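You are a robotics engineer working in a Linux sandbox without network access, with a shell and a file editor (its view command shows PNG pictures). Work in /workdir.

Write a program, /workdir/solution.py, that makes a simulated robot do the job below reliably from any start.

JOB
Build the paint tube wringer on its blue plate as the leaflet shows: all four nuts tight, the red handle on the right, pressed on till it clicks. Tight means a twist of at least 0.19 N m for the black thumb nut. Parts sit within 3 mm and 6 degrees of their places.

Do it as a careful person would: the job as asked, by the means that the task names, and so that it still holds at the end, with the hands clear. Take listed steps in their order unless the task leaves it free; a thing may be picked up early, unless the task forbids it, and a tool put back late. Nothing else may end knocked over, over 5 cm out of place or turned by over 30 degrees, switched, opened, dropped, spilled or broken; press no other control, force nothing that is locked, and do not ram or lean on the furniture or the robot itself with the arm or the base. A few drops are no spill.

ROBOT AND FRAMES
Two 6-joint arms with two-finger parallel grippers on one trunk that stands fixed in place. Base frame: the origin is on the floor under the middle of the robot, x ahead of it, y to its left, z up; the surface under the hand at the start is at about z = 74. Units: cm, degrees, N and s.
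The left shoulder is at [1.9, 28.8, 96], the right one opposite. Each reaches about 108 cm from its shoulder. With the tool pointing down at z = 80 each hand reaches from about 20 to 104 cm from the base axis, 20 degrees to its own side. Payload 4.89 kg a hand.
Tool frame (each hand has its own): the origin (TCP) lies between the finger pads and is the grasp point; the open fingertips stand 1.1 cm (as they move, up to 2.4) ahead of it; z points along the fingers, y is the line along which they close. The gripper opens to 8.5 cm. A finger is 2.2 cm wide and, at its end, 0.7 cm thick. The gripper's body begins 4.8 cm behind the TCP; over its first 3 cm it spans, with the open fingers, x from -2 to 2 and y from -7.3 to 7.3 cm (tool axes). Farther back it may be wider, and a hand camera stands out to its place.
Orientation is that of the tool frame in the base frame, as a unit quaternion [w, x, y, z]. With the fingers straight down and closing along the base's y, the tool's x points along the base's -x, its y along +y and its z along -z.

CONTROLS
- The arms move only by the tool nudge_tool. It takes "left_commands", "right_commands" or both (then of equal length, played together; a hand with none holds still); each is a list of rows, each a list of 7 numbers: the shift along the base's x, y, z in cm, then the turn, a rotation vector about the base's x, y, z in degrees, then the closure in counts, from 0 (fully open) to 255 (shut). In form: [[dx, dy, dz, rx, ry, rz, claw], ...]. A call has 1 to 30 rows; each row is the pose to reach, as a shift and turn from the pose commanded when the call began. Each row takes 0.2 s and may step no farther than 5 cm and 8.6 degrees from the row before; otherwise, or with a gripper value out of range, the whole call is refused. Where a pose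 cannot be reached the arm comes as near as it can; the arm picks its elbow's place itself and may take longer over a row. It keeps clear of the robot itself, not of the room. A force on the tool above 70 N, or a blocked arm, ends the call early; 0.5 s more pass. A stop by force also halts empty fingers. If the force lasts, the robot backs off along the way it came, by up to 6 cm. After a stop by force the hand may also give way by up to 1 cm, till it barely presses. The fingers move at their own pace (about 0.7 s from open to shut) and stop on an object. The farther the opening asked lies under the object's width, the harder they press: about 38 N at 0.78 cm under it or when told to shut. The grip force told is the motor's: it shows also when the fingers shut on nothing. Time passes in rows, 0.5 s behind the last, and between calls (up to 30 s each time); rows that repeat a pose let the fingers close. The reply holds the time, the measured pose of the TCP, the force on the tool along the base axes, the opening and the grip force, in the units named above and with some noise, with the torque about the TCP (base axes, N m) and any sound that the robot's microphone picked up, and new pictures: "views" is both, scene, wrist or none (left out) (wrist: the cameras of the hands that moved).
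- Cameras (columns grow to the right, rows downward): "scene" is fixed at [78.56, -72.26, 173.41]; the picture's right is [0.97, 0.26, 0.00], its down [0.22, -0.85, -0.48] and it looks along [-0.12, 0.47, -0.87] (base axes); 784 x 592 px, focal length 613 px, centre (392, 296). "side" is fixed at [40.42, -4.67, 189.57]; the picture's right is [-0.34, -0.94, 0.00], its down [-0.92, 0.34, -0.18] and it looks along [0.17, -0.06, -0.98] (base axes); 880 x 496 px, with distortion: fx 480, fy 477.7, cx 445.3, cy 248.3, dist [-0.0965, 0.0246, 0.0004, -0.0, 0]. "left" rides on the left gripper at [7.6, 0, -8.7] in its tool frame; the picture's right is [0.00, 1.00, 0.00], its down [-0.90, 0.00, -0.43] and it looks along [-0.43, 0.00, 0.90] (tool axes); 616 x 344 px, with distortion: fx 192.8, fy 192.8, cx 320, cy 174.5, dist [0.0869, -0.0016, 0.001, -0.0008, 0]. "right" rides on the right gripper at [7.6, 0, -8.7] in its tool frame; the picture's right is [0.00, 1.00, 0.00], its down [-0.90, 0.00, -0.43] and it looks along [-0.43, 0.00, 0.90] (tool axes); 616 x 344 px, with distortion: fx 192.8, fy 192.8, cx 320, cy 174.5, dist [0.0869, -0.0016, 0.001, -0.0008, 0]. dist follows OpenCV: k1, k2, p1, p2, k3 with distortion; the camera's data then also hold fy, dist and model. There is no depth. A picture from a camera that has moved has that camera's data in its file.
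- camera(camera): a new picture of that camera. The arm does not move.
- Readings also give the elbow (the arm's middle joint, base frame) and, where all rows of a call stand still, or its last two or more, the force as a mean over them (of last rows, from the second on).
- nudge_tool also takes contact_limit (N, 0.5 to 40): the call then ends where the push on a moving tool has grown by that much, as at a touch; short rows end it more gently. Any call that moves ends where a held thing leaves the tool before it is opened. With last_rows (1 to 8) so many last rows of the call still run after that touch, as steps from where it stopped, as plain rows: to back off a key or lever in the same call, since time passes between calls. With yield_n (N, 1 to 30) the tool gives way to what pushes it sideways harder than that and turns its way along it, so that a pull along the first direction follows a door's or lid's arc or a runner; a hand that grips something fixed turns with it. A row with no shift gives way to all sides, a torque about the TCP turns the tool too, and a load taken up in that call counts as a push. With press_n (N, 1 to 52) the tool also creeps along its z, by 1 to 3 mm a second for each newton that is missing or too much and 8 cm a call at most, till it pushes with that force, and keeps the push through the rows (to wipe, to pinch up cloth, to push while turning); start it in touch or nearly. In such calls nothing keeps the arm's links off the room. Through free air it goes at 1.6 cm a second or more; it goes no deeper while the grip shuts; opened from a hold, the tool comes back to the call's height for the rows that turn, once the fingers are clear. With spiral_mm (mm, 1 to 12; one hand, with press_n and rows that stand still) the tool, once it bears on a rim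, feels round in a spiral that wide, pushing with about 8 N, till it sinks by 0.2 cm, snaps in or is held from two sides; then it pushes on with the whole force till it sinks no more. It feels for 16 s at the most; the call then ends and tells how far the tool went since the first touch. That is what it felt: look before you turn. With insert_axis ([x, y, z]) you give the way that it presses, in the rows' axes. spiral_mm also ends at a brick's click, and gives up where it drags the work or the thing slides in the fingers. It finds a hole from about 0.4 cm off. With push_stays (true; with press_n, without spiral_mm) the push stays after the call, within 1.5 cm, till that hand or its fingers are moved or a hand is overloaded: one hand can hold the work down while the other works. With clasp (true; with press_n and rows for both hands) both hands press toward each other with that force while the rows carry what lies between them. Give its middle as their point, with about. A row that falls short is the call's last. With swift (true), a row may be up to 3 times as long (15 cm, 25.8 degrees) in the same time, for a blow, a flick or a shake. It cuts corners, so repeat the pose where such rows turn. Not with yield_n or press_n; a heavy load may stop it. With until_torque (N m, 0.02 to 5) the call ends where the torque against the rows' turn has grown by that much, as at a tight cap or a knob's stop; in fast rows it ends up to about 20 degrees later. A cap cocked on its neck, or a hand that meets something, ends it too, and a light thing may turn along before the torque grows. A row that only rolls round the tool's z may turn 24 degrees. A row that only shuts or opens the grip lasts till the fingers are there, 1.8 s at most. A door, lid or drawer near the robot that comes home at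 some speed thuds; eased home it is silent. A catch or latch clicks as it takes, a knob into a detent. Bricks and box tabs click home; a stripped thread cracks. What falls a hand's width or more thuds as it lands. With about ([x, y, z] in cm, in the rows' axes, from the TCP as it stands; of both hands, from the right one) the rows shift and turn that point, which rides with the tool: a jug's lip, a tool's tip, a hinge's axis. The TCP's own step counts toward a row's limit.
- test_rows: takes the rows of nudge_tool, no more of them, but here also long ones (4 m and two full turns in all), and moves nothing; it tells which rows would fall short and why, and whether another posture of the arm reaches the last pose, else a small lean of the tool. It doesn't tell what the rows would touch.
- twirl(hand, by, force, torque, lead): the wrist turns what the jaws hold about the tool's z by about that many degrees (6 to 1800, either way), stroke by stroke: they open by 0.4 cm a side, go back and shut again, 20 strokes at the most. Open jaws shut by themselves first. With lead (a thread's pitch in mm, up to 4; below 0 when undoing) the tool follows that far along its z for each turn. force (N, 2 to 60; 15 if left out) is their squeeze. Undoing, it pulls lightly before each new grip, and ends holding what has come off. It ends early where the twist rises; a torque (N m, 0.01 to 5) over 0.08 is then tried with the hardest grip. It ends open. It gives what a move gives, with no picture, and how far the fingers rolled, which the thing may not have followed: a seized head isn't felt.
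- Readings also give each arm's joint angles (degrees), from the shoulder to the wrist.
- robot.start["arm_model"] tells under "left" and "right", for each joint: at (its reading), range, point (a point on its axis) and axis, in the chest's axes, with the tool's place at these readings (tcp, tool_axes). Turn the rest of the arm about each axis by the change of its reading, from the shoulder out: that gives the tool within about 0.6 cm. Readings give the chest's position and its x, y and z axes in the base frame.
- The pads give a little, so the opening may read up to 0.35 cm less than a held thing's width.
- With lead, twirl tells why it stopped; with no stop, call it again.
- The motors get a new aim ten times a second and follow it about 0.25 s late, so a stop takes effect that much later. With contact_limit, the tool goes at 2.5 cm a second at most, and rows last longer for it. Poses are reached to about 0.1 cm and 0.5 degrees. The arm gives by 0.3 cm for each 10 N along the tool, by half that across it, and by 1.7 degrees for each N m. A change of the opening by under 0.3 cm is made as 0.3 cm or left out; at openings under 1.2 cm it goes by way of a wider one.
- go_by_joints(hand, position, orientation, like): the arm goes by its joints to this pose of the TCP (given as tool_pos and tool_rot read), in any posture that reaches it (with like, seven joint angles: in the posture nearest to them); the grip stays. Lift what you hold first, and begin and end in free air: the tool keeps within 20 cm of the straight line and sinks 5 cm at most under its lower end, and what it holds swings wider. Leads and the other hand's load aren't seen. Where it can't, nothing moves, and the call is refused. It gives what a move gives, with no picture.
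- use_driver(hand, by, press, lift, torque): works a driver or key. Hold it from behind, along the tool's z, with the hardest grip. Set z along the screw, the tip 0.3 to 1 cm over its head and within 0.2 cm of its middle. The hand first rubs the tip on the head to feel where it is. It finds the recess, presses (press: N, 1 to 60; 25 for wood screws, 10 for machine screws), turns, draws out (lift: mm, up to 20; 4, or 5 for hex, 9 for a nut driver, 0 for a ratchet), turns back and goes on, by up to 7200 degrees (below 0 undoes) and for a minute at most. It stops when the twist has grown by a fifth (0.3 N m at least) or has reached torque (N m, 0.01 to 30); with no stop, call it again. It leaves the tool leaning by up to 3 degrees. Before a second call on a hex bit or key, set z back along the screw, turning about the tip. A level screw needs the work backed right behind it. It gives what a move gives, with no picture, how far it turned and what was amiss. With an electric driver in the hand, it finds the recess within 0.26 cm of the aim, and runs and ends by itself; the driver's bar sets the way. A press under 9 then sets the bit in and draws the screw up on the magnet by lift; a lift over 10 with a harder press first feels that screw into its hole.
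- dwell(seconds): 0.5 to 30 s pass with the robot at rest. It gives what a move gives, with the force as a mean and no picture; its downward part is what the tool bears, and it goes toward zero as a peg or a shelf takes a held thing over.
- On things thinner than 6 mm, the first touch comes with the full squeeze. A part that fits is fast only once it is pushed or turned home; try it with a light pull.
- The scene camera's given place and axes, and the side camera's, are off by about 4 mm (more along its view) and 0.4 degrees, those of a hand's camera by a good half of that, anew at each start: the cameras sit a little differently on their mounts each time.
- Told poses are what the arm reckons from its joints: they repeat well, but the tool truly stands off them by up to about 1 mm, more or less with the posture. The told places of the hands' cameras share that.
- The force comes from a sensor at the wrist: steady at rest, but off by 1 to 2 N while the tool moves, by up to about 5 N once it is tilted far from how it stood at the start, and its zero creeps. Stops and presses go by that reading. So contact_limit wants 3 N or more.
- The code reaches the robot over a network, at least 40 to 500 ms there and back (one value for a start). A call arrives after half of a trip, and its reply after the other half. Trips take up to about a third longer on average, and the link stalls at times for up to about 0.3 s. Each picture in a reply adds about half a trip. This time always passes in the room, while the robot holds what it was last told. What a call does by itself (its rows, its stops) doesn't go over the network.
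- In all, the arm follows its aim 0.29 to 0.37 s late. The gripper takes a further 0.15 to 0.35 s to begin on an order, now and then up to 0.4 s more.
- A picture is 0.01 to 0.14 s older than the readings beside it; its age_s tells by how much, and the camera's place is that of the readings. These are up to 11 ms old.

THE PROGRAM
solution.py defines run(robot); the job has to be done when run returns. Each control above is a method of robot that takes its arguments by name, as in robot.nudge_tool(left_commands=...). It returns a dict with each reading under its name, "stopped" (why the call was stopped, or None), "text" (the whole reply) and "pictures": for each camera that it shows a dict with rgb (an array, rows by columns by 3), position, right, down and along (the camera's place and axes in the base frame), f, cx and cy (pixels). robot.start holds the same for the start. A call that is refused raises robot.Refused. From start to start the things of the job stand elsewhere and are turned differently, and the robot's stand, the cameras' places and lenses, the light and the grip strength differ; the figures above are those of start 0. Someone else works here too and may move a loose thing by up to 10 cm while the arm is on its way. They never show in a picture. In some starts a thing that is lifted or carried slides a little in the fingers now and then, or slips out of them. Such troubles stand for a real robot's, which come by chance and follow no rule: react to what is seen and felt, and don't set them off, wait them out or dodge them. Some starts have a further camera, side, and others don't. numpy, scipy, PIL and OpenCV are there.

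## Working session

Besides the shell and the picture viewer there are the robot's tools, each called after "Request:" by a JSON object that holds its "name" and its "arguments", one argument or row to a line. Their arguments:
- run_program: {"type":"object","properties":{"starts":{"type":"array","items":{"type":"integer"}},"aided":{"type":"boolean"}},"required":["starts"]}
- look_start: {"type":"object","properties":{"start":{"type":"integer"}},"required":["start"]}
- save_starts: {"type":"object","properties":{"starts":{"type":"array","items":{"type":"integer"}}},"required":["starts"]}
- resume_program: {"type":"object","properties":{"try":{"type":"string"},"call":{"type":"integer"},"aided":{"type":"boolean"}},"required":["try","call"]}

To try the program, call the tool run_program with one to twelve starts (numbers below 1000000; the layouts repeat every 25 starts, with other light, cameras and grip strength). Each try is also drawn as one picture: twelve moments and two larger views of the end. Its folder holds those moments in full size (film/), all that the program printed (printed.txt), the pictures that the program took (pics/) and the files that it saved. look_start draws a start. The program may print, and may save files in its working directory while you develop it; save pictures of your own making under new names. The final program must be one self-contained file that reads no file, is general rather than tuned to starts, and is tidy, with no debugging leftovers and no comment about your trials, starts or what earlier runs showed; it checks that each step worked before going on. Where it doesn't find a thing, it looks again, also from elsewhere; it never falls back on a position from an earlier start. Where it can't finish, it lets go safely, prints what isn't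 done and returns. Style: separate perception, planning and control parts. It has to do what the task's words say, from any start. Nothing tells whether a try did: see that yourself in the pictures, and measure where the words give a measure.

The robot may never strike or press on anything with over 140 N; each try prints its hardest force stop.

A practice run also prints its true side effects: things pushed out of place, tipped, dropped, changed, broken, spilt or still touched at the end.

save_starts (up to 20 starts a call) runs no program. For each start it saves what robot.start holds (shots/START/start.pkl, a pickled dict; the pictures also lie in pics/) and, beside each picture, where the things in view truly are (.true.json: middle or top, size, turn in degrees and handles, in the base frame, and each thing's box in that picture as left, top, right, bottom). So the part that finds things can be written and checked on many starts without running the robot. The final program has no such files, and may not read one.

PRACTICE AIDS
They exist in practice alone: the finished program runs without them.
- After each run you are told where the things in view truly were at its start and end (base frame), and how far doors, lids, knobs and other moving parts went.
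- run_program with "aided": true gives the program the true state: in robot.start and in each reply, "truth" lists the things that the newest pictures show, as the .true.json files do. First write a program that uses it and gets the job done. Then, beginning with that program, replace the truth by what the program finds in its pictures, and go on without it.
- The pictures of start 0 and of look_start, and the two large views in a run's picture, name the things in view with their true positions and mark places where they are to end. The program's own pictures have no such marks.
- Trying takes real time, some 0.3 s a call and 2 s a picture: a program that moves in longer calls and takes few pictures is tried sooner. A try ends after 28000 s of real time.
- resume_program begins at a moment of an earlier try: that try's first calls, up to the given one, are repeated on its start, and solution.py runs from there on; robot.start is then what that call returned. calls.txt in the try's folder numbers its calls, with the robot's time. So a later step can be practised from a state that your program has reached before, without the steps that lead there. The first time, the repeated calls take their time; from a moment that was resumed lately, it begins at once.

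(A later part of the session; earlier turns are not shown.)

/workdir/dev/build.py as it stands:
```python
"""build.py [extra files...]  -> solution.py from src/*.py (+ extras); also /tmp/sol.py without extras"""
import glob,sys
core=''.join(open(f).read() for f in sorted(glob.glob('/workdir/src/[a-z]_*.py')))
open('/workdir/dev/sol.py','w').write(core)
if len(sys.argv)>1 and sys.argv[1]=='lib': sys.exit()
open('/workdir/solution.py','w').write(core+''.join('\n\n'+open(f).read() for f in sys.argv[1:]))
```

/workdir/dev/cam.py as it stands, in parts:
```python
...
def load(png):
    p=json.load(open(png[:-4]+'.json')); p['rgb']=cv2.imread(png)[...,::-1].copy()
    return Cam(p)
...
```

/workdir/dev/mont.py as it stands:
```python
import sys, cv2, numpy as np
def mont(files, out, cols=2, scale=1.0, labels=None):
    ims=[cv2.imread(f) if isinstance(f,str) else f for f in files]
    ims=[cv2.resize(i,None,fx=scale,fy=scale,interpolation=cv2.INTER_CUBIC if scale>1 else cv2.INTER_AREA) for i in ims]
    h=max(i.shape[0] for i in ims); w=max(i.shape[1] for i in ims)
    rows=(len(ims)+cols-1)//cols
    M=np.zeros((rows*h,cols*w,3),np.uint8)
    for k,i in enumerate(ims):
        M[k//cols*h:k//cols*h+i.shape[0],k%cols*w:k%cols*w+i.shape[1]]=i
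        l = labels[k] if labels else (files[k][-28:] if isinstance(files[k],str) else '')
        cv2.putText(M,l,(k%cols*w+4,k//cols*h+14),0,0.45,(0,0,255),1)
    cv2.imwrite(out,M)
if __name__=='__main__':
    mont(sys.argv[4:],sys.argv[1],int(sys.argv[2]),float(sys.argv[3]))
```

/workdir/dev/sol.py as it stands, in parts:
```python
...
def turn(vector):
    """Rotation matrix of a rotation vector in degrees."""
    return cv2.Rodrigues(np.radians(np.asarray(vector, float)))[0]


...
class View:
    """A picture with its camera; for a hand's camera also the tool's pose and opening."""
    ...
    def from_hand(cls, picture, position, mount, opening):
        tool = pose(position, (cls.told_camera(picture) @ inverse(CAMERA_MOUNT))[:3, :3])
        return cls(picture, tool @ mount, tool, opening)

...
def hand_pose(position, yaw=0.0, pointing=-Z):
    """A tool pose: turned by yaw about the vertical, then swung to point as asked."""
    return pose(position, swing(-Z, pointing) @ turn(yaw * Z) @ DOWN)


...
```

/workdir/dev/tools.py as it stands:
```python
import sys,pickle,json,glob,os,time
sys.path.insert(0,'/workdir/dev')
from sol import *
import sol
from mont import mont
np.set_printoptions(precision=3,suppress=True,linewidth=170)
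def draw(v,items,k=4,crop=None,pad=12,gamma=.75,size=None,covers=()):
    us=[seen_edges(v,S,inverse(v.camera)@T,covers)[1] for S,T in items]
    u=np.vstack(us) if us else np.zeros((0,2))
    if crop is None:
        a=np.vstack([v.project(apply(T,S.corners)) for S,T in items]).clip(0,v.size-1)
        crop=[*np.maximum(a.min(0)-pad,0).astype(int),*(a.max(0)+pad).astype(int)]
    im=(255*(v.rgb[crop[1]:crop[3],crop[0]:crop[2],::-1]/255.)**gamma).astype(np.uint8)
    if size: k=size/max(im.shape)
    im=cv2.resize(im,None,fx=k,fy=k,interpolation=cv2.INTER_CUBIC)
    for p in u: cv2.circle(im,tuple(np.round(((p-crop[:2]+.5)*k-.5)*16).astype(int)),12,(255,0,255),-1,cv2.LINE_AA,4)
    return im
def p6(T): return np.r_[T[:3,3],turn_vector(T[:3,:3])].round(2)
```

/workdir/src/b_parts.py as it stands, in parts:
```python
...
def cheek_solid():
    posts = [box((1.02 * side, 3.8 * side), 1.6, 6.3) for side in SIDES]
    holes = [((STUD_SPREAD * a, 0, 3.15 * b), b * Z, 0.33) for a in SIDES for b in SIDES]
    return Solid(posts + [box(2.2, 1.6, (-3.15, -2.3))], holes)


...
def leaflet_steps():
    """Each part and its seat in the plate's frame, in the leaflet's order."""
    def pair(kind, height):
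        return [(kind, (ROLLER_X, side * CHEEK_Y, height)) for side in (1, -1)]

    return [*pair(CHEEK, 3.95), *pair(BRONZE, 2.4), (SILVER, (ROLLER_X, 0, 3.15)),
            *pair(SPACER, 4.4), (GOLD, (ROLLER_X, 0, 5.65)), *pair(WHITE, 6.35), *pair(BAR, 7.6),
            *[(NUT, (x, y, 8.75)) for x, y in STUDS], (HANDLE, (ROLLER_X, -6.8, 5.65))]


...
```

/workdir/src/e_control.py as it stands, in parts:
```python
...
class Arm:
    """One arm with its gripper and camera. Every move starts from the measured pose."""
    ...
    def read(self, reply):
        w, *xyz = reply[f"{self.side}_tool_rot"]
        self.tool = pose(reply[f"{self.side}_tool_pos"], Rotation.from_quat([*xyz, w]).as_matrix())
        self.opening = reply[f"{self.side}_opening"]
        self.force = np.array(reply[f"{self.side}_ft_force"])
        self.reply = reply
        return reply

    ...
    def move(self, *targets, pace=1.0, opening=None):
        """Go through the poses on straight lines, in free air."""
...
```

View /workdir/runs/006_start2/film.png

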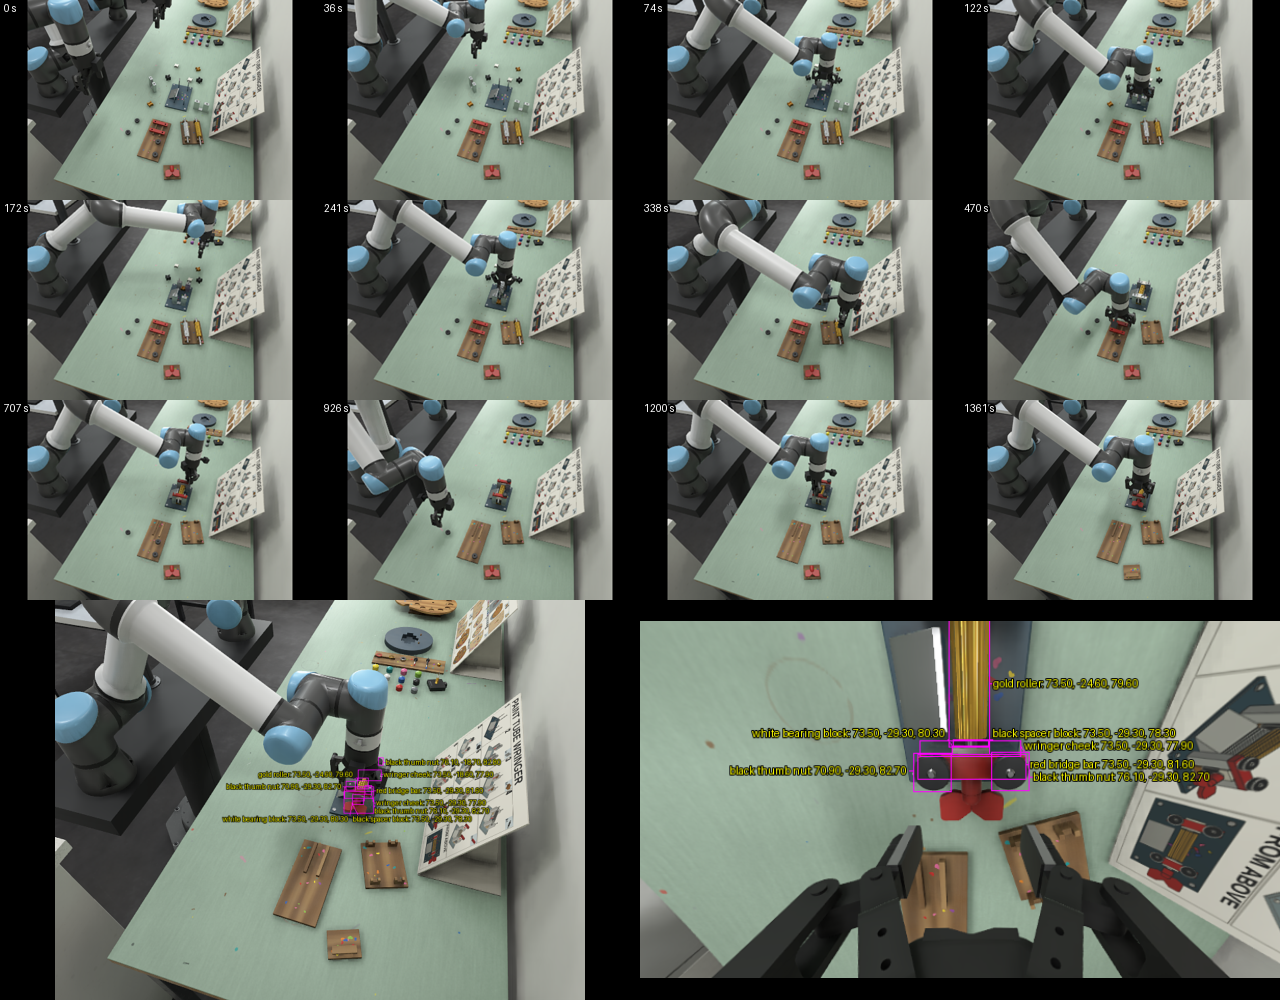

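```bash
cd /workdir
cat > /tmp/t3.py <<'EOF'
import sys; sys.path.insert(0,'/workdir/dev')
from tools import *
log=pickle.load(open('/workdir/runs/006_start2/log.pkl','rb'))
VS=[View.from_hand(l[1],l[2],l[4],l[3]) for l in log]
for i,l in enumerate(log):
    if 'nut' in l[0]: print(i,l[0],l[2],[t['centre'] for t in l[5] if 'nut' in t['name'] and t['centre'][1]<-60])
idx=[i for i,l in enumerate(log) if l[0] in('felt white block','after white block','felt silver roller','felt thumb nut','touch handle','pushed handle','over cheek','over bronze block')]
idx=[i for i in idx if log[i][0]!='felt thumb nut' or i==[j for j in idx if log[j][0]=='felt thumb nut'][0]]
print(idx)
mont([VS[i].rgb[110:300,200:440,::-1] for i in idx],'/workdir/v/a.png',4,2,[log[i][0] for i in idx])
EOF
python /tmp/t3.py
```

```text
113 thumb nut [ 55.68 -46.13  87.99] [[70.1, -61.3, 75.4]]
114 thumb nut [ 55.68 -46.11  83.01] [[70.1, -61.3, 75.4]]
115 thumb nut [ 55.74 -46.07  83.  ] [[70.1, -61.3, 75.4]]
116 pre thumb nut [ 55.72 -46.19  76.54] [[70.1, -61.3, 75.4]]
117 shut thumb nut [ 55.72 -46.19  76.54] [[70.1, -61.3, 75.4]]
118 held thumb nut [ 55.66 -46.15  79.07] [[70.1, -61.3, 75.4]]
119 over thumb nut [ 76.12 -18.73  87.09] [[70.1, -61.3, 75.4]]
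120 felt thumb nut [ 76.12 -18.73  85.17] [[70.1, -61.3, 75.4]]
123 after thumb nut [ 76.07 -18.75  87.73] [[70.1, -61.3, 75.4]]
124 thumb nut [ 69.52 -54.94  88.01] [[70.1, -61.3, 75.4]]
125 thumb nut [ 69.52 -54.9   82.98] [[70.1, -61.3, 75.4]]
126 thumb nut [ 69.51 -54.89  82.98] [[70.1, -61.3, 75.4]]
127 pre thumb nut [ 69.53 -54.9   77.3 ] [[70.1, -61.3, 75.4]]
128 shut thumb nut [ 69.56 -54.88  77.4 ] [[70.2, -62.0, 75.4]]
129 held thumb nut [ 69.53 -54.9   79.83] [[70.1, -62.0, 75.4]]
130 over thumb nut [ 76.09 -29.36  87.09] [[70.1, -62.0, 75.4]]
131 felt thumb nut [ 76.08 -29.34  85.26] [[70.1, -62.0, 75.4]]
135 after thumb nut [ 76.11 -29.35  87.95] [[70.1, -62.0, 75.4]]
136 thumb nut [ 53.85 -53.81  87.98] [[70.1, -62.0, 75.4]]
137 thumb nut [ 53.93 -53.74  83.02] [[70.1, -62.0, 75.4]]
138 thumb nut [ 53.95 -53.84  83.01] [[70.1, -62.0, 75.4]]
139 pre thumb nut [ 53.93 -53.85  76.54] [[70.1, -62.0, 75.4]]
140 shut thumb nut [ 53.93 -53.85  76.54] [[70.1, -62.0, 75.4]]
141 held thumb nut [ 53.94 -53.89  78.97] [[70.1, -62.0, 75.4]]
142 over thumb nut [ 70.88 -18.71  87.16] [[70.1, -62.0, 75.4]]
143 felt thumb nut [ 70.94 -18.71  85.16] [[70.1, -62.0, 75.4]]
146 after thumb nut [ 70.91 -18.72  87.68] [[70.1, -62.0, 75.4]]
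147 thumb nut [ 70.11 -61.34  88.05] [[70.1, -62.0, 75.4]]
148 thumb nut [ 70.11 -61.97  87.93] [[70.1, -62.0, 75.4]]
149 thumb nut [ 70.1  -61.98  83.03] [[70.1, -62.0, 75.4]]
150 thumb nut [ 70.13 -62.05  83.05] [[70.1, -62.0, 75.4]]
151 pre thumb nut [ 70.11 -61.97  77.34] [[70.1, -62.0, 75.4]]
152 shut thumb nut [ 70.11 -61.97  77.34] [[70.2, -61.9, 75.5]]
153 held thumb nut [ 70.1  -61.97  79.82] [[70.2, -62.0, 77.9]]
154 over thumb nut [ 70.89 -29.35  87.13] []
155 felt thumb nut [ 70.83 -29.32  85.23] []
159 after thumb nut [ 70.94 -29.31  87.56] []
[11, 20, 29, 38, 48, 84, 85, 93, 94, 120, 168, 169]
```

View /workdir/v/a.png

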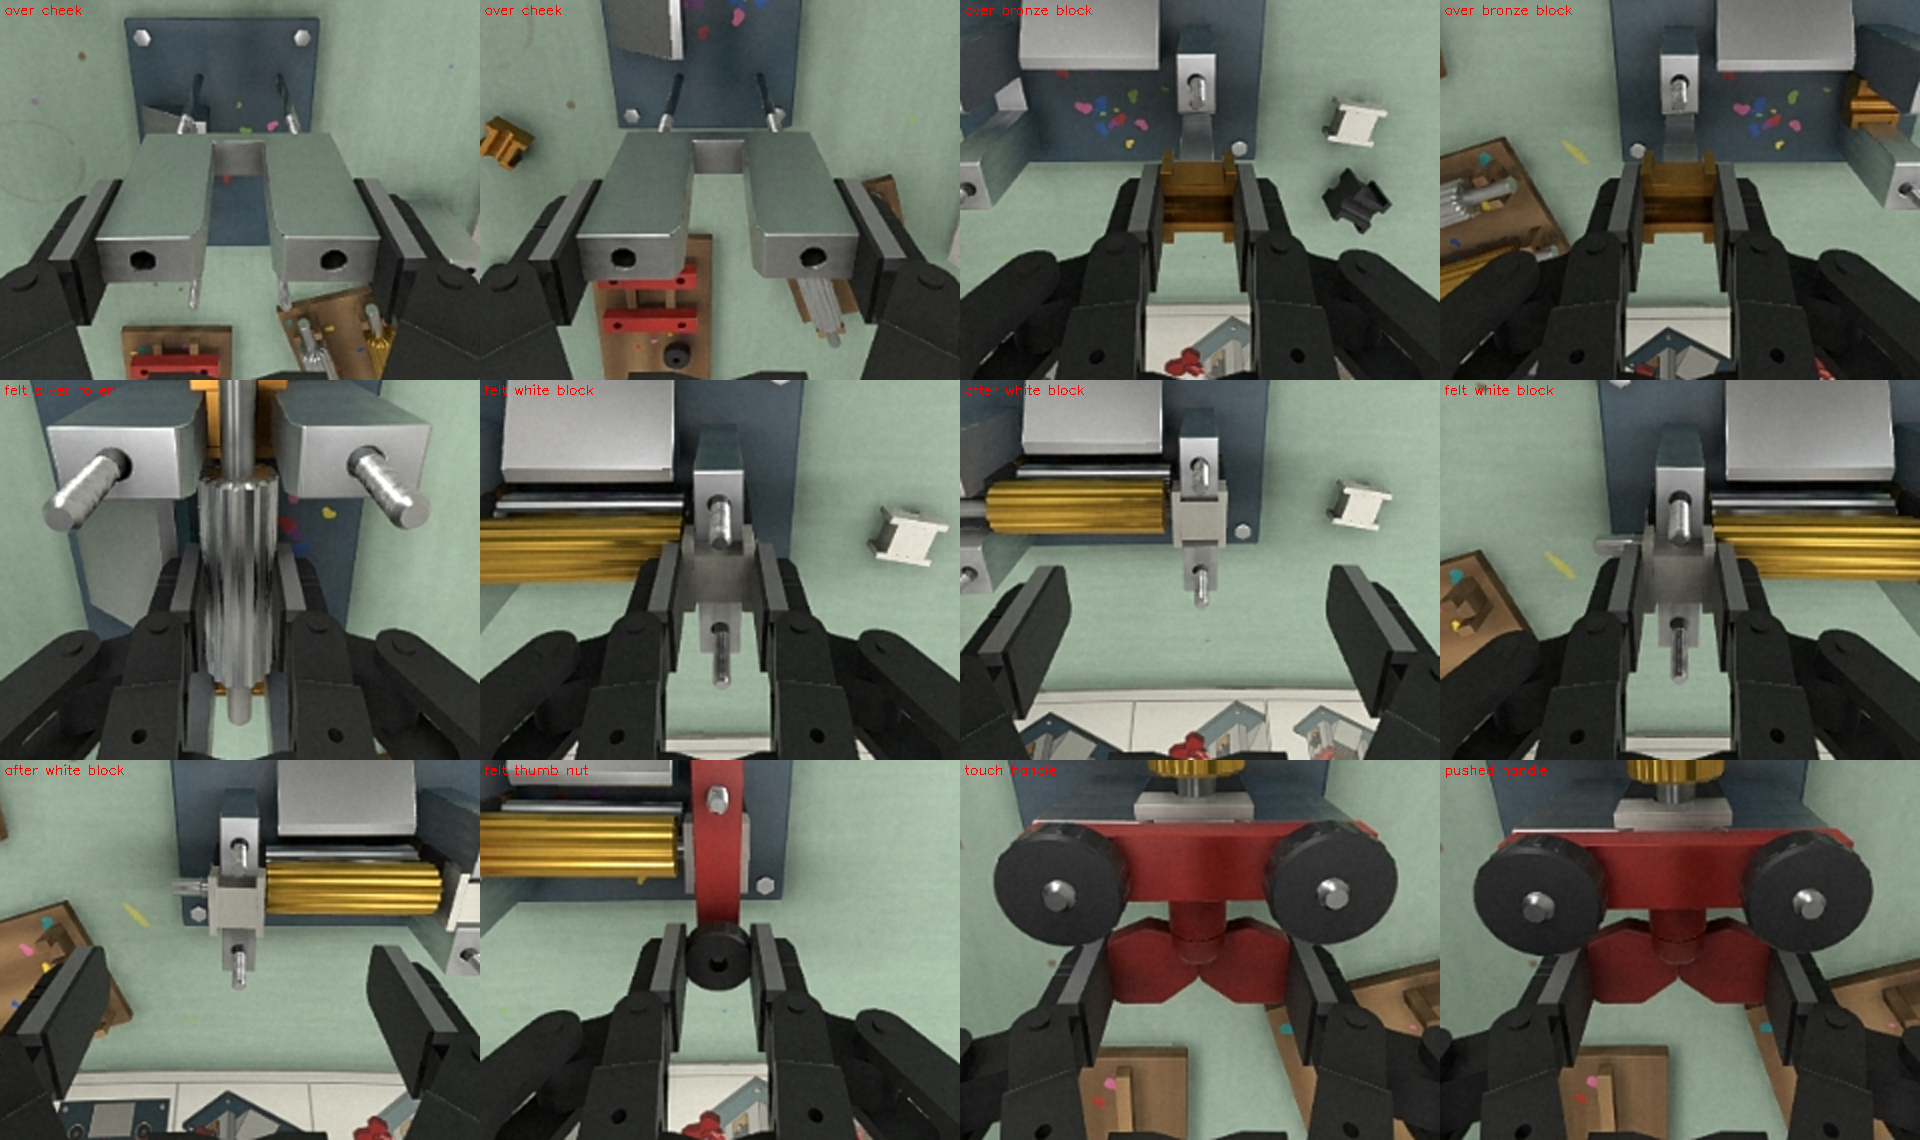

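```bash
cd /workdir && sed -i 's/(-3.15, -2.3)/(-3.15, -2.35)/; s/pair(BRONZE, 2.4), (SILVER, (ROLLER_X, 0, 3.15))/pair(BRONZE, 2.35), (SILVER, (ROLLER_X, 0, 3.1))/; s/pair(SPACER, 4.4), (GOLD, (ROLLER_X, 0, 5.65)), \*pair(WHITE, 6.35)/pair(SPACER, 4.35), (GOLD, (ROLLER_X, 0, 5.6)), *pair(WHITE, 6.3)/; s/(ROLLER_X, -6.8, 5.65)/(ROLLER_X, -6.8, 5.6)/' src/b_parts.py && python - <<'EOF'
s=open('/workdir/src/e_control.py').read()
s=s.replace("> 0.45:","> 1.5:")
open('/workdir/src/e_control.py','w').write(s)
EOF
cat > dev/exp2.py <<'EOF'
import pickle
def run(robot):
    LOG=[]; things={}
    L,A=Arm(robot,'left'),Arm(robot,'right')
    def look(A,tag):
        v=A.look(); LOG.append((tag,A.side,A.reply['pictures'][A.side],A.tool[:3,3].copy(),A.opening))
        for t in A.reply['truth']: things[(t['name'],tuple(t['centre']))]=t
    fw=lambda t:turn((0,-t,0))@-Z
    L.move(hand_pose((58,20,97))); look(L,'survey'); L.move(hand_pose((72,20,97))); look(L,'survey'); L.move(hand_pose((82,20,97),0,fw(25))); look(L,'survey')
    L.move(hand_pose((45,48,112)))
    for p,t in (((58,-46),0),((58,-13),0),((72,-13),0),((82,-13),25),((82,-46),25),((72,-46),0)):
        A.move(hand_pose((*p,97),0,fw(t))); look(A,'survey')
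    for yaw in (-100,100):
        A.move(hand_pose((74,-16,92),yaw)); look(A,'plate')
    for t in list(things.values()):
        if 'nut' in t['name'] and t['tilt']>3:
            c=t['centre']
            A.move(hand_pose((*A.tool[:2,3],90),0),hand_pose((*c[:2],90),0))
            for yaw in (90,0,-90):
                A.move(hand_pose((*c[:2],81),yaw)); look(A,'lean')
    pickle.dump((LOG,list(things.values())),open('log.pkl','wb'))
EOF
python dev/build.py dev/exp2.py
```

```text
(no output)
```

Request:
{"name": "run_program", "arguments": {
  "starts": [25,28,30,32,40,44,26,29,35,47,48,38],
  "aided": true
}}

```text
start 25: the program ran to its end; ended at 59 s after 31 calls; force stops 0; side effects: none; picture: runs/007_start25/film.png
truly, at the start (base frame, cm): wringer cheek middle [85.0, -13.3, 77.1], turned 10.0 degrees; bronze bearing block middle [56.1, -9.0, 74.7], turned 48.0 degrees; black spacer block middle [76.6, 9.9, 75.2], turned 41.0 degrees; white bearing block middle [50.9, 4.7, 74.7], turned -43.0 degrees; red bridge bar middle [67.7, -32.0, 76.1], turned -88.0 degrees; wringer cheek middle [85.2, -1.2, 77.1], turned 85.0 degrees; bronze bearing block middle [72.5, 2.8, 74.7], turned 8.0 degrees; black spacer block middle [87.6, 16.2, 75.2], turned -144.0 degrees; white bearing block middle [76.4, 18.2, 74.7], turned -25.0 degrees; red bridge bar middle [67.9, -36.8, 76.1], turned -88.0 degrees; silver roller middle [80.1, -31.8, 76.7], turned 136.0 degrees; gold roller middle [85.1, -34.5, 76.7], turned 116.0 degrees; black thumb nut middle [53.8, -23.7, 74.6], turned 23.0 degrees; black thumb nut middle [56.1, -37.7, 74.6], turned -56.0 degrees; black thumb nut middle [57.2, -52.9, 74.6], turned -55.0 degrees; black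 thumb nut middle [73.9, -46.4, 75.1], turned -178.0 degrees
truly, at the end (base frame, cm): wringer cheek middle [85.0, -13.3, 77.1], turned 10.0 degrees; bronze bearing block middle [56.1, -9.0, 74.7], turned 48.0 degrees; black spacer block middle [76.6, 9.9, 75.2], turned 41.0 degrees; white bearing block middle [50.9, 4.7, 74.7], turned -43.0 degrees; red bridge bar middle [67.7, -32.0, 76.1], turned -88.0 degrees; wringer cheek middle [85.2, -1.2, 77.1], turned 85.0 degrees; bronze bearing block middle [72.5, 2.8, 74.7], turned 8.0 degrees; black spacer block middle [87.6, 16.2, 75.2], turned -144.0 degrees; white bearing block middle [76.4, 18.2, 74.7], turned -25.0 degrees; red bridge bar middle [67.9, -36.8, 76.1], turned -88.0 degrees; silver roller middle [80.1, -31.8, 76.7], turned 136.0 degrees; gold roller middle [85.1, -34.5, 76.7], turned 116.0 degrees; black thumb nut middle [53.8, -23.7, 74.6], turned 23.0 degrees; black thumb nut middle [56.1, -37.7, 74.6], turned -56.0 degrees; black thumb nut middle [57.2, -52.9, 74.6], turned -55.0 degrees; black thumb nut middle [73.9, -46.4, 75.1], turned -178.0 degrees

start 28: the program ran to its end; ended at 64 s after 31 calls; force stops 0; side effects: none; picture: runs/007_start28/film.png
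truly, at the start (base frame, cm): wringer cheek middle [95.2, -22.9, 77.1], turned -120.0 degrees; bronze bearing block middle [94.8, -12.2, 74.7], turned -81.0 degrees; black spacer block middle [67.4, -6.2, 75.2], turned -126.0 degrees; white bearing block middle [89.1, 14.8, 74.7], turned -69.0 degrees; red bridge bar middle [77.6, -36.6, 76.1], turned -91.0 degrees; wringer cheek middle [79.8, 4.5, 77.1], turned -28.0 degrees; bronze bearing block middle [87.0, -4.5, 74.7], turned -28.0 degrees; black spacer block middle [67.9, -14.9, 75.2], turned 122.0 degrees; white bearing block middle [99.3, 11.6, 74.7], turned 69.0 degrees; red bridge bar middle [77.5, -41.4, 76.1], turned -91.0 degrees; silver roller middle [88.4, -43.4, 76.7], turned 163.0 degrees; gold roller middle [94.1, -43.4, 76.7], turned 143.0 degrees; black thumb nut middle [68.9, -40.0, 74.6], turned 42.0 degrees; black thumb nut middle [81.8, -47.7, 75.4], turned -37.0 degrees; black thumb nut middle [76.7, -55.8, 75.1], turned 48.0 degrees; black thumb nut middle [81.6, -53.8, 75.4], turned -110.0 degrees
truly, at the end (base frame, cm): wringer cheek middle [95.2, -22.9, 77.1], turned -120.0 degrees; bronze bearing block middle [94.8, -12.2, 74.7], turned -81.0 degrees; black spacer block middle [67.4, -6.2, 75.2], turned -126.0 degrees; white bearing block middle [89.1, 14.8, 74.7], turned -69.0 degrees; red bridge bar middle [77.6, -36.6, 76.1], turned -91.0 degrees; wringer cheek middle [79.8, 4.5, 77.1], turned -28.0 degrees; bronze bearing block middle [87.0, -4.5, 74.7], turned -28.0 degrees; black spacer block middle [67.9, -14.9, 75.2], turned 122.0 degrees; white bearing block middle [99.3, 11.6, 74.7], turned 69.0 degrees; red bridge bar middle [77.5, -41.4, 76.1], turned -91.0 degrees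; silver roller middle [88.4, -43.4, 76.7], turned 163.0 degrees; gold roller middle [94.1, -43.4, 76.7], turned 143.0 degrees; black thumb nut middle [68.9, -40.0, 74.6], turned 42.0 degrees; black thumb nut middle [81.8, -47.7, 75.4], turned -37.0 degrees; black thumb nut middle [76.7, -55.8, 75.1], turned 48.0 degrees; black thumb nut middle [81.6, -53.8, 75.4], turned -110.0 degrees

start 30: the program ran to its end; ended at 81 s after 38 calls; force stops 0; side effects: none; picture: runs/007_start30/film.png
truly, at the start (base frame, cm): wringer cheek middle [58.5, -20.6, 77.1], turned 107.0 degrees; bronze bearing block middle [80.7, 0.6, 74.7], turned 140.0 degrees; black spacer block middle [64.2, -13.3, 75.2], turned 136.0 degrees; white bearing block middle [57.2, -3.1, 74.7], turned 115.0 degrees; red bridge bar middle [68.9, -35.0, 76.1], turned -120.0 degrees; wringer cheek middle [92.3, 18.2, 77.1], turned 65.0 degrees; bronze bearing block middle [88.0, -10.4, 74.7], turned -62.0 degrees; black spacer block middle [66.6, -8.2, 75.2], turned 180.0 degrees; white bearing block middle [73.4, 16.0, 74.7], turned -74.0 degrees; red bridge bar middle [66.4, -39.2, 76.1], turned -120.0 degrees; silver roller middle [82.9, -35.0, 76.7], turned 143.0 degrees; gold roller middle [88.2, -37.0, 76.7], turned 123.0 degrees; black thumb nut middle [61.2, -42.7, 75.4], turned -120.0 degrees; black thumb nut middle [66.0, -45.5, 75.4], turned -120.0 degrees; black thumb nut middle [56.3, -44.9, 74.8], turned -88.0 degrees; black thumb nut middle [63.7, -54.0, 75.0], turned 117.0 degrees
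truly, at the end (base frame, cm): wringer cheek middle [58.5, -20.6, 77.1], turned 107.0 degrees; bronze bearing block middle [80.7, 0.6, 74.7], turned 140.0 degrees; black spacer block middle [64.2, -13.3, 75.2], turned 136.0 degrees; white bearing block middle [57.2, -3.1, 74.7], turned 115.0 degrees; red bridge bar middle [68.9, -35.0, 76.1], turned -120.0 degrees; wringer cheek middle [92.3, 18.2, 77.1], turned 65.0 degrees; bronze bearing block middle [88.0, -10.4, 74.7], turned -62.0 degrees; black spacer block middle [66.6, -8.2, 75.2], turned 180.0 degrees; white bearing block middle [73.4, 16.0, 74.7], turned -74.0 degrees; red bridge bar middle [66.4, -39.2, 76.1], turned -120.0 degrees; silver roller middle [82.9, -35.0, 76.7], turned 143.0 degrees; gold roller middle [88.2, -37.0, 76.7], turned 123.0 degrees; black thumb nut middle [61.2, -42.7, 75.4], turned -120.0 degrees; black thumb nut middle [66.0, -45.5, 75.4], turned -120.0 degrees; black thumb nut middle [56.3, -44.9, 74.8], turned -88.0 degrees; black thumb nut middle [63.7, -54.0, 75.0], turned 117.0 degrees

start 32: the program ran to its end; ended at 71 s after 31 calls; force stops 0; side effects: none; picture: runs/007_start32/film.png
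truly, at the start (base frame, cm): wringer cheek middle [61.8, -19.6, 77.1], turned 73.0 degrees; bronze bearing block middle [61.3, -7.6, 74.7], turned 13.0 degrees; black spacer block middle [88.3, -18.5, 75.2], turned 136.0 degrees; white bearing block middle [62.5, 12.9, 74.7], turned -92.0 degrees; red bridge bar middle [65.4, -38.4, 76.1], turned -87.0 degrees; wringer cheek middle [59.8, 4.9, 77.1], turned -118.0 degrees; bronze bearing block middle [80.0, -10.1, 74.7], turned 19.0 degrees; black spacer block middle [70.1, -7.8, 75.2], turned 162.0 degrees; white bearing block middle [70.0, 5.5, 74.7], turned -45.0 degrees; red bridge bar middle [65.6, -43.2, 76.1], turned -87.0 degrees; silver roller middle [80.9, -45.9, 76.7], turned 157.0 degrees; gold roller middle [86.5, -46.5, 76.7], turned 137.0 degrees; black thumb nut middle [59.4, -52.0, 74.6], turned -122.0 degrees; black thumb nut middle [65.1, -47.4, 75.4], turned -164.0 degrees; black thumb nut middle [54.3, -55.4, 74.6], turned 23.0 degrees; black thumb nut middle [72.2, -55.7, 74.8], turned 117.0 degrees
truly, at the end (base frame, cm): wringer cheek middle [61.8, -19.6, 77.1], turned 73.0 degrees; bronze bearing block middle [61.3, -7.6, 74.7], turned 13.0 degrees; black spacer block middle [88.3, -18.5, 75.2], turned 136.0 degrees; white bearing block middle [62.5, 12.9, 74.7], turned -92.0 degrees; red bridge bar middle [65.4, -38.4, 76.1], turned -87.0 degrees; wringer cheek middle [59.8, 4.9, 77.1], turned -118.0 degrees; bronze bearing block middle [80.0, -10.1, 74.7], turned 19.0 degrees; black spacer block middle [70.1, -7.8, 75.2], turned 162.0 degrees; red bridge bar middle [65.6, -43.2, 76.1], turned -87.0 degrees; silver roller middle [80.9, -45.9, 76.7], turned 157.0 degrees; gold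 roller middle [86.5, -46.5, 76.7], turned 137.0 degrees; black thumb nut middle [59.4, -52.0, 74.6], turned -122.0 degrees; black thumb nut middle [65.1, -47.4, 75.4], turned -164.0 degrees; black thumb nut middle [54.3, -55.4, 74.6], turned 23.0 degrees; black thumb nut middle [72.2, -55.7, 74.8], turned 117.0 degrees; red winding handle middle [97.2, -59.1, 75.7], turned 108.0 degrees

start 40: the program ran to its end; ended at 60 s after 31 calls; force stops 0; side effects: none; picture: runs/007_start40/film.png
truly, at the start (base frame, cm): wringer cheek middle [84.9, -19.7, 77.1], turned 176.0 degrees; bronze bearing block middle [72.7, 25.1, 74.7], turned 172.0 degrees; black spacer block middle [67.1, 7.0, 75.2], turned 151.0 degrees; white bearing block middle [85.7, 12.8, 74.7], turned -110.0 degrees; red bridge bar middle [58.3, -26.1, 76.1], turned -99.0 degrees; wringer cheek middle [68.5, 14.4, 77.1], turned -91.0 degrees; bronze bearing block middle [66.5, 21.5, 74.7], turned 43.0 degrees; black spacer block middle [85.5, -1.0, 75.2], turned -78.0 degrees; white bearing block middle [73.4, 7.6, 74.7], turned -90.0 degrees; red bridge bar middle [57.6, -30.8, 76.1], turned -99.0 degrees; silver roller middle [78.8, -34.2, 76.7], turned 176.0 degrees; gold roller middle [84.3, -33.0, 76.7], turned 156.0 degrees; black thumb nut middle [51.7, -36.9, 75.4], turned -72.0 degrees; black thumb nut middle [56.6, -35.6, 75.4], turned 141.0 degrees; black thumb nut middle [53.1, -41.5, 75.4], turned -99.0 degrees; black thumb nut middle [60.5, -45.4, 75.1], turned -109.0 degrees
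truly, at the end (base frame, cm): wringer cheek middle [84.9, -19.7, 77.1], turned 176.0 degrees; bronze bearing block middle [72.7, 25.1, 74.7], turned 172.0 degrees; black spacer block middle [67.1, 7.0, 75.2], turned 151.0 degrees; white bearing block middle [85.7, 12.8, 74.7], turned -110.0 degrees; red bridge bar middle [58.3, -26.1, 76.1], turned -99.0 degrees; wringer cheek middle [68.5, 14.4, 77.1], turned -91.0 degrees; bronze bearing block middle [66.5, 21.5, 74.7], turned 43.0 degrees; black spacer block middle [85.5, -1.0, 75.2], turned -78.0 degrees; white bearing block middle [73.4, 7.6, 74.7], turned -90.0 degrees; red bridge bar middle [57.6, -30.8, 76.1], turned -99.0 degrees; silver roller middle [78.8, -34.2, 76.7], turned 176.0 degrees; gold roller middle [84.3, -33.0, 76.7], turned 156.0 degrees; black thumb nut middle [51.7, -36.9, 75.4], turned -72.0 degrees; black thumb nut middle [56.6, -35.6, 75.4], turned 141.0 degrees; black thumb nut middle [53.1, -41.5, 75.4], turned -99.0 degrees; black thumb nut middle [60.5, -45.4, 75.1], turned -109.0 degrees

start 44: the program ran to its end; ended at 59 s after 31 calls; force stops 0; side effects: none; picture: runs/007_start44/film.png
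truly, at the start (base frame, cm): wringer cheek middle [66.9, -2.8, 77.1], turned 32.0 degrees; bronze bearing block middle [80.2, 10.0, 74.7], turned -12.0 degrees; black spacer block middle [77.4, 30.3, 75.2], turned -76.0 degrees; white bearing block middle [87.2, -13.6, 74.7], turned -51.0 degrees; red bridge bar middle [71.7, -29.2, 76.1], turned -95.0 degrees; wringer cheek middle [62.2, -15.3, 77.1], turned 110.0 degrees; bronze bearing block middle [86.8, 8.7, 74.7], turned 135.0 degrees; black spacer block middle [89.4, 1.9, 75.2], turned -140.0 degrees; white bearing block middle [57.8, 17.2, 74.7], turned 52.0 degrees; red bridge bar middle [71.4, -34.0, 76.1], turned -95.0 degrees; silver roller middle [83.4, -28.5, 76.7], turned -179.0 degrees; gold roller middle [88.8, -26.8, 76.7], turned 161.0 degrees; black thumb nut middle [55.3, -35.3, 74.6], turned 10.0 degrees; black thumb nut middle [73.7, -39.9, 75.4], turned -95.0 degrees; black thumb nut middle [67.4, -48.1, 75.0], turned 5.0 degrees; black thumb nut middle [84.9, -44.3, 74.6], turned 101.0 degrees
truly, at the end (base frame, cm): wringer cheek middle [66.9, -2.8, 77.1], turned 32.0 degrees; bronze bearing block middle [80.2, 10.0, 74.7], turned -12.0 degrees; black spacer block middle [77.4, 30.3, 75.2], turned -76.0 degrees; white bearing block middle [87.2, -13.6, 74.7], turned -51.0 degrees; red bridge bar middle [71.7, -29.2, 76.1], turned -95.0 degrees; wringer cheek middle [62.2, -15.3, 77.1], turned 110.0 degrees; bronze bearing block middle [86.8, 8.7, 74.7], turned 135.0 degrees; black spacer block middle [89.4, 1.9, 75.2], turned -140.0 degrees; white bearing block middle [57.8, 17.2, 74.7], turned 52.0 degrees; red bridge bar middle [71.4, -34.0, 76.1], turned -95.0 degrees; silver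 roller middle [83.4, -28.5, 76.7], turned -179.0 degrees; gold roller middle [88.8, -26.8, 76.7], turned 161.0 degrees; black thumb nut middle [55.3, -35.3, 74.6], turned 10.0 degrees; black thumb nut middle [73.7, -39.9, 75.4], turned -95.0 degrees; black thumb nut middle [67.4, -48.1, 75.0], turned 5.0 degrees; black thumb nut middle [84.9, -44.3, 74.6], turned 101.0 degrees

start 26: the program ran to its end; ended at 43 s after 24 calls; force stops 0; side effects: none; picture: runs/007_start26/film.png
truly, at the start (base frame, cm): wringer cheek middle [75.9, 12.2, 77.1], turned 137.0 degrees; bronze bearing block middle [60.6, -11.7, 74.7], turned 170.0 degrees; black spacer block middle [52.5, -9.6, 75.2], turned -93.0 degrees; white bearing block middle [67.8, 25.1, 74.7], turned -152.0 degrees; red bridge bar middle [67.2, -30.8, 76.1], turned -99.0 degrees; wringer cheek middle [89.4, 30.2, 77.1], turned -159.0 degrees; bronze bearing block middle [75.6, 21.4, 74.7], turned 81.0 degrees; black spacer block middle [83.2, -1.5, 75.2], turned -33.0 degrees; white bearing block middle [70.6, 5.5, 74.7], turned 51.0 degrees; red bridge bar middle [66.4, -35.6, 76.1], turned -99.0 degrees; silver roller middle [79.3, -31.1, 76.7], turned 130.0 degrees; gold roller middle [84.1, -34.3, 76.7], turned 110.0 degrees; black thumb nut middle [47.3, -25.1, 74.6], turned 72.0 degrees; black thumb nut middle [68.2, -41.7, 75.4], turned -99.0 degrees; black thumb nut middle [54.7, -38.0, 74.6], turned 105.0 degrees; black thumb nut middle [61.7, -45.6, 75.4], turned -65.0 degrees
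truly, at the end (base frame, cm): wringer cheek middle [75.9, 12.2, 77.1], turned 137.0 degrees; bronze bearing block middle [60.6, -11.7, 74.7], turned 170.0 degrees; black spacer block middle [52.5, -9.6, 75.2], turned -93.0 degrees; white bearing block middle [67.8, 25.1, 74.7], turned -152.0 degrees; red bridge bar middle [67.2, -30.8, 76.1], turned -99.0 degrees; wringer cheek middle [89.4, 30.2, 77.1], turned -159.0 degrees; bronze bearing block middle [75.6, 21.4, 74.7], turned 81.0 degrees; black spacer block middle [83.2, -1.5, 75.2], turned -33.0 degrees; white bearing block middle [70.6, 5.5, 74.7], turned 51.0 degrees; red bridge bar middle [66.4, -35.6, 76.1], turned -99.0 degrees; silver roller middle [79.3, -31.1, 76.7], turned 130.0 degrees; gold roller middle [84.1, -34.3, 76.7], turned 110.0 degrees; black thumb nut middle [47.3, -25.1, 74.6], turned 72.0 degrees; black thumb nut middle [68.2, -41.7, 75.4], turned -99.0 degrees; black thumb nut middle [54.7, -38.0, 74.6], turned 105.0 degrees; black thumb nut middle [61.7, -45.6, 75.4], turned -65.0 degrees

start 29: the program ran to its end; ended at 42 s after 24 calls; force stops 0; side effects: none; picture: runs/007_start29/film.png
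truly, at the start (base frame, cm): wringer cheek middle [94.8, -7.1, 77.1], turned -173.0 degrees; bronze bearing block middle [74.0, 9.8, 74.7], turned 76.0 degrees; black spacer block middle [69.5, -19.6, 75.2], turned 169.0 degrees; white bearing block middle [95.9, 7.2, 74.7], turned -39.0 degrees; red bridge bar middle [64.5, -28.9, 76.1], turned -82.0 degrees; wringer cheek middle [85.6, 2.1, 77.1], turned 122.0 degrees; bronze bearing block middle [75.8, 2.5, 74.7], turned -13.0 degrees; black spacer block middle [82.7, 18.2, 75.2], turned -6.0 degrees; white bearing block middle [68.7, -6.1, 74.7], turned 118.0 degrees; red bridge bar middle [65.1, -33.7, 76.1], turned -82.0 degrees; silver roller middle [89.8, -38.3, 76.7], turned -176.0 degrees; gold roller middle [95.1, -36.3, 76.7], turned 164.0 degrees; black thumb nut middle [63.1, -47.5, 75.4], turned -96.0 degrees; black thumb nut middle [68.9, -36.8, 75.4], turned 27.0 degrees; black thumb nut middle [62.7, -52.3, 74.6], turned -108.0 degrees; black thumb nut middle [77.2, -43.0, 74.6], turned -173.0 degrees
truly, at the end (base frame, cm): wringer cheek middle [94.8, -7.1, 77.1], turned -173.0 degrees; bronze bearing block middle [74.0, 9.8, 74.7], turned 76.0 degrees; black spacer block middle [69.5, -19.6, 75.2], turned 169.0 degrees; white bearing block middle [95.9, 7.2, 74.7], turned -39.0 degrees; red bridge bar middle [64.5, -28.9, 76.1], turned -82.0 degrees; wringer cheek middle [85.6, 2.1, 77.1], turned 122.0 degrees; bronze bearing block middle [75.8, 2.5, 74.7], turned -13.0 degrees; black spacer block middle [82.7, 18.2, 75.2], turned -6.0 degrees; white bearing block middle [68.7, -6.1, 74.7], turned 118.0 degrees; red bridge bar middle [65.1, -33.7, 76.1], turned -82.0 degrees; silver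 roller middle [89.8, -38.3, 76.7], turned -176.0 degrees; gold roller middle [95.1, -36.3, 76.7], turned 164.0 degrees; black thumb nut middle [63.1, -47.5, 75.4], turned -96.0 degrees; black thumb nut middle [68.9, -36.8, 75.4], turned 27.0 degrees; black thumb nut middle [62.7, -52.3, 74.6], turned -108.0 degrees; black thumb nut middle [77.2, -43.0, 74.6], turned -173.0 degrees

start 35: the program ran to its end; ended at 41 s after 24 calls; force stops 0; side effects: none; picture: runs/007_start35/film.png
truly, at the start (base frame, cm): wringer cheek middle [66.1, 21.2, 77.1], turned -31.0 degrees; bronze bearing block middle [79.1, 19.8, 74.7], turned -167.0 degrees; black spacer block middle [91.9, 23.1, 75.2], turned 102.0 degrees; white bearing block middle [77.6, 33.6, 74.7], turned -25.0 degrees; red bridge bar middle [69.4, -26.1, 76.1], turned -104.0 degrees; wringer cheek middle [81.3, 12.3, 77.1], turned 109.0 degrees; bronze bearing block middle [64.6, 4.1, 74.7], turned -105.0 degrees; black spacer block middle [62.8, -2.2, 75.2], turned 92.0 degrees; white bearing block middle [84.8, -11.9, 74.7], turned -146.0 degrees; red bridge bar middle [68.2, -30.8, 76.1], turned -104.0 degrees; silver roller middle [81.7, -27.3, 76.7], turned 152.0 degrees; gold roller middle [87.3, -28.4, 76.7], turned 132.0 degrees; black thumb nut middle [52.9, -25.9, 74.6], turned -166.0 degrees; black thumb nut middle [69.6, -37.0, 75.4], turned -104.0 degrees; black thumb nut middle [64.5, -39.9, 75.4], turned 156.0 degrees; black thumb nut middle [68.3, -42.3, 75.4], turned -104.0 degrees
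truly, at the end (base frame, cm): wringer cheek middle [66.1, 21.2, 77.1], turned -31.0 degrees; bronze bearing block middle [79.1, 19.8, 74.7], turned -167.0 degrees; black spacer block middle [91.9, 23.1, 75.2], turned 102.0 degrees; white bearing block middle [77.6, 33.6, 74.7], turned -25.0 degrees; red bridge bar middle [69.4, -26.1, 76.1], turned -104.0 degrees; wringer cheek middle [81.3, 12.3, 77.1], turned 109.0 degrees; bronze bearing block middle [64.6, 4.1, 74.7], turned -105.0 degrees; black spacer block middle [62.8, -2.2, 75.2], turned 92.0 degrees; white bearing block middle [84.8, -11.9, 74.7], turned -146.0 degrees; red bridge bar middle [68.2, -30.8, 76.1], turned -104.0 degrees; silver roller middle [81.7, -27.3, 76.7], turned 152.0 degrees; gold roller middle [87.3, -28.4, 76.7], turned 132.0 degrees; black thumb nut middle [52.9, -25.9, 74.6], turned -166.0 degrees; black thumb nut middle [69.6, -37.0, 75.4], turned -104.0 degrees; black thumb nut middle [64.5, -39.9, 75.4], turned 156.0 degrees; black thumb nut middle [68.3, -42.3, 75.4], turned -104.0 degrees

start 47: the program ran to its end; ended at 48 s after 24 calls; force stops 0; side effects: none; picture: runs/007_start47/film.png
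truly, at the start (base frame, cm): wringer cheek middle [60.6, 5.6, 77.1], turned 71.0 degrees; bronze bearing block middle [64.9, 11.1, 74.7], turned -159.0 degrees; black spacer block middle [65.6, -7.8, 75.2], turned 48.0 degrees; white bearing block middle [79.8, 0.2, 74.7], turned -161.0 degrees; red bridge bar middle [72.5, -29.8, 76.1], turned -90.0 degrees; wringer cheek middle [86.4, -12.3, 77.1], turned -32.0 degrees; bronze bearing block middle [87.3, 7.0, 74.7], turned 117.0 degrees; black spacer block middle [83.2, 18.9, 75.2], turned -33.0 degrees; white bearing block middle [106.9, 13.1, 74.7], turned -124.0 degrees; red bridge bar middle [72.5, -34.6, 76.1], turned -90.0 degrees; silver roller middle [83.2, -32.1, 76.7], turned 158.0 degrees; gold roller middle [88.8, -32.5, 76.7], turned 138.0 degrees; black thumb nut middle [52.6, -29.0, 74.6], turned 75.0 degrees; black thumb nut middle [76.3, -41.6, 75.4], turned -169.0 degrees; black thumb nut middle [52.5, -47.2, 74.6], turned -21.0 degrees; black thumb nut middle [70.4, -44.7, 75.4], turned 37.0 degrees
truly, at the end (base frame, cm): wringer cheek middle [60.6, 5.6, 77.1], turned 71.0 degrees; bronze bearing block middle [64.9, 11.1, 74.7], turned -159.0 degrees; black spacer block middle [65.6, -7.8, 75.2], turned 48.0 degrees; white bearing block middle [79.8, 0.2, 74.7], turned -161.0 degrees; red bridge bar middle [72.5, -29.8, 76.1], turned -90.0 degrees; wringer cheek middle [86.4, -12.3, 77.1], turned -32.0 degrees; bronze bearing block middle [87.3, 7.0, 74.7], turned 117.0 degrees; black spacer block middle [83.2, 18.9, 75.2], turned -33.0 degrees; white bearing block middle [106.9, 13.1, 74.7], turned -124.0 degrees; red bridge bar middle [72.5, -34.6, 76.1], turned -90.0 degrees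; silver roller middle [83.2, -32.1, 76.7], turned 158.0 degrees; gold roller middle [88.8, -32.5, 76.7], turned 138.0 degrees; black thumb nut middle [52.6, -29.0, 74.6], turned 75.0 degrees; black thumb nut middle [76.3, -41.6, 75.4], turned -169.0 degrees; black thumb nut middle [52.5, -47.2, 74.6], turned -21.0 degrees; black thumb nut middle [70.4, -44.7, 75.4], turned 37.0 degrees

start 48: the program ran to its end; ended at 48 s after 24 calls; force stops 0; side effects: none; picture: runs/007_start48/film.png
truly, at the start (base frame, cm): wringer cheek middle [103.1, 11.7, 77.1], turned -3.0 degrees; bronze bearing block middle [71.7, -15.9, 74.7], turned 32.0 degrees; black spacer block middle [66.0, 3.5, 75.2], turned 108.0 degrees; white bearing block middle [93.8, -20.9, 74.7], turned -64.0 degrees; red bridge bar middle [78.6, -41.8, 76.1], turned -89.0 degrees; wringer cheek middle [64.0, -11.6, 77.1], turned 122.0 degrees; bronze bearing block middle [76.4, 1.1, 74.7], turned -59.0 degrees; black spacer block middle [88.2, -31.9, 75.2], turned 106.0 degrees; white bearing block middle [93.4, 17.6, 74.7], turned -129.0 degrees; red bridge bar middle [78.7, -46.6, 76.1], turned -89.0 degrees; silver roller middle [90.0, -41.8, 76.7], turned 136.0 degrees; gold roller middle [95.0, -44.4, 76.7], turned 116.0 degrees; black thumb nut middle [66.9, -39.1, 74.6], turned -51.0 degrees; black thumb nut middle [78.7, -52.2, 75.4], turned -124.0 degrees; black thumb nut middle [63.8, -51.9, 74.6], turned -25.0 degrees; black thumb nut middle [80.2, -59.0, 75.4], turned 126.0 degrees
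truly, at the end (base frame, cm): wringer cheek middle [103.1, 11.7, 77.1], turned -3.0 degrees; bronze bearing block middle [71.7, -15.9, 74.7], turned 32.0 degrees; black spacer block middle [66.0, 3.5, 75.2], turned 108.0 degrees; white bearing block middle [93.8, -20.9, 74.7], turned -64.0 degrees; red bridge bar middle [78.6, -41.8, 76.1], turned -89.0 degrees; wringer cheek middle [64.0, -11.6, 77.1], turned 122.0 degrees; bronze bearing block middle [76.4, 1.1, 74.7], turned -59.0 degrees; black spacer block middle [88.2, -31.9, 75.2], turned 106.0 degrees; white bearing block middle [93.4, 17.6, 74.7], turned -129.0 degrees; red bridge bar middle [78.7, -46.6, 76.1], turned -89.0 degrees; silver roller middle [90.0, -41.8, 76.7], turned 136.0 degrees; gold roller middle [95.0, -44.4, 76.7], turned 116.0 degrees; black thumb nut middle [66.9, -39.1, 74.6], turned -51.0 degrees; black thumb nut middle [78.7, -52.2, 75.4], turned -124.0 degrees; black thumb nut middle [63.8, -51.9, 74.6], turned -25.0 degrees; black thumb nut middle [80.2, -59.0, 75.4], turned 126.0 degrees

start 38: the program ran to its end; ended at 47 s after 24 calls; force stops 0; side effects: none; picture: runs/007_start38/film.png
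truly, at the start (base frame, cm): wringer cheek middle [78.9, 15.1, 77.1], turned 115.0 degrees; bronze bearing block middle [85.4, 8.9, 74.7], turned -41.0 degrees; black spacer block middle [71.7, 14.3, 75.2], turned -76.0 degrees; white bearing block middle [85.6, 1.8, 74.7], turned -161.0 degrees; red bridge bar middle [68.3, -26.4, 76.1], turned -92.0 degrees; wringer cheek middle [62.5, 2.3, 77.1], turned -41.0 degrees; bronze bearing block middle [91.7, 27.3, 74.7], turned -141.0 degrees; black spacer block middle [74.9, 30.6, 75.2], turned -124.0 degrees; white bearing block middle [57.3, 15.0, 74.7], turned 130.0 degrees; red bridge bar middle [68.2, -31.2, 76.1], turned -92.0 degrees; silver roller middle [79.6, -30.2, 76.7], turned 146.0 degrees; gold roller middle [85.0, -31.9, 76.7], turned 126.0 degrees; black thumb nut middle [59.6, -24.1, 74.6], turned -96.0 degrees; black thumb nut middle [70.9, -37.0, 75.4], turned -92.0 degrees; black thumb nut middle [58.6, -45.6, 74.6], turned 146.0 degrees; black thumb nut middle [70.7, -42.5, 75.4], turned -92.0 degrees
truly, at the end (base frame, cm): wringer cheek middle [78.9, 15.1, 77.1], turned 115.0 degrees; bronze bearing block middle [85.4, 8.9, 74.7], turned -41.0 degrees; black spacer block middle [71.7, 14.3, 75.2], turned -76.0 degrees; white bearing block middle [85.6, 1.8, 74.7], turned -161.0 degrees; red bridge bar middle [68.3, -26.4, 76.1], turned -92.0 degrees; wringer cheek middle [62.5, 2.3, 77.1], turned -41.0 degrees; bronze bearing block middle [91.7, 27.3, 74.7], turned -141.0 degrees; black spacer block middle [74.9, 30.6, 75.2], turned -124.0 degrees; white bearing block middle [57.3, 15.0, 74.7], turned 130.0 degrees; red bridge bar middle [68.2, -31.2, 76.1], turned -92.0 degrees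; silver roller middle [79.6, -30.2, 76.7], turned 146.0 degrees; gold roller middle [85.0, -31.9, 76.7], turned 126.0 degrees; black thumb nut middle [59.6, -24.1, 74.6], turned -96.0 degrees; black thumb nut middle [70.9, -37.0, 75.4], turned -92.0 degrees; black thumb nut middle [58.6, -45.6, 74.6], turned 146.0 degrees; black thumb nut middle [70.7, -42.5, 75.4], turned -92.0 degrees
```

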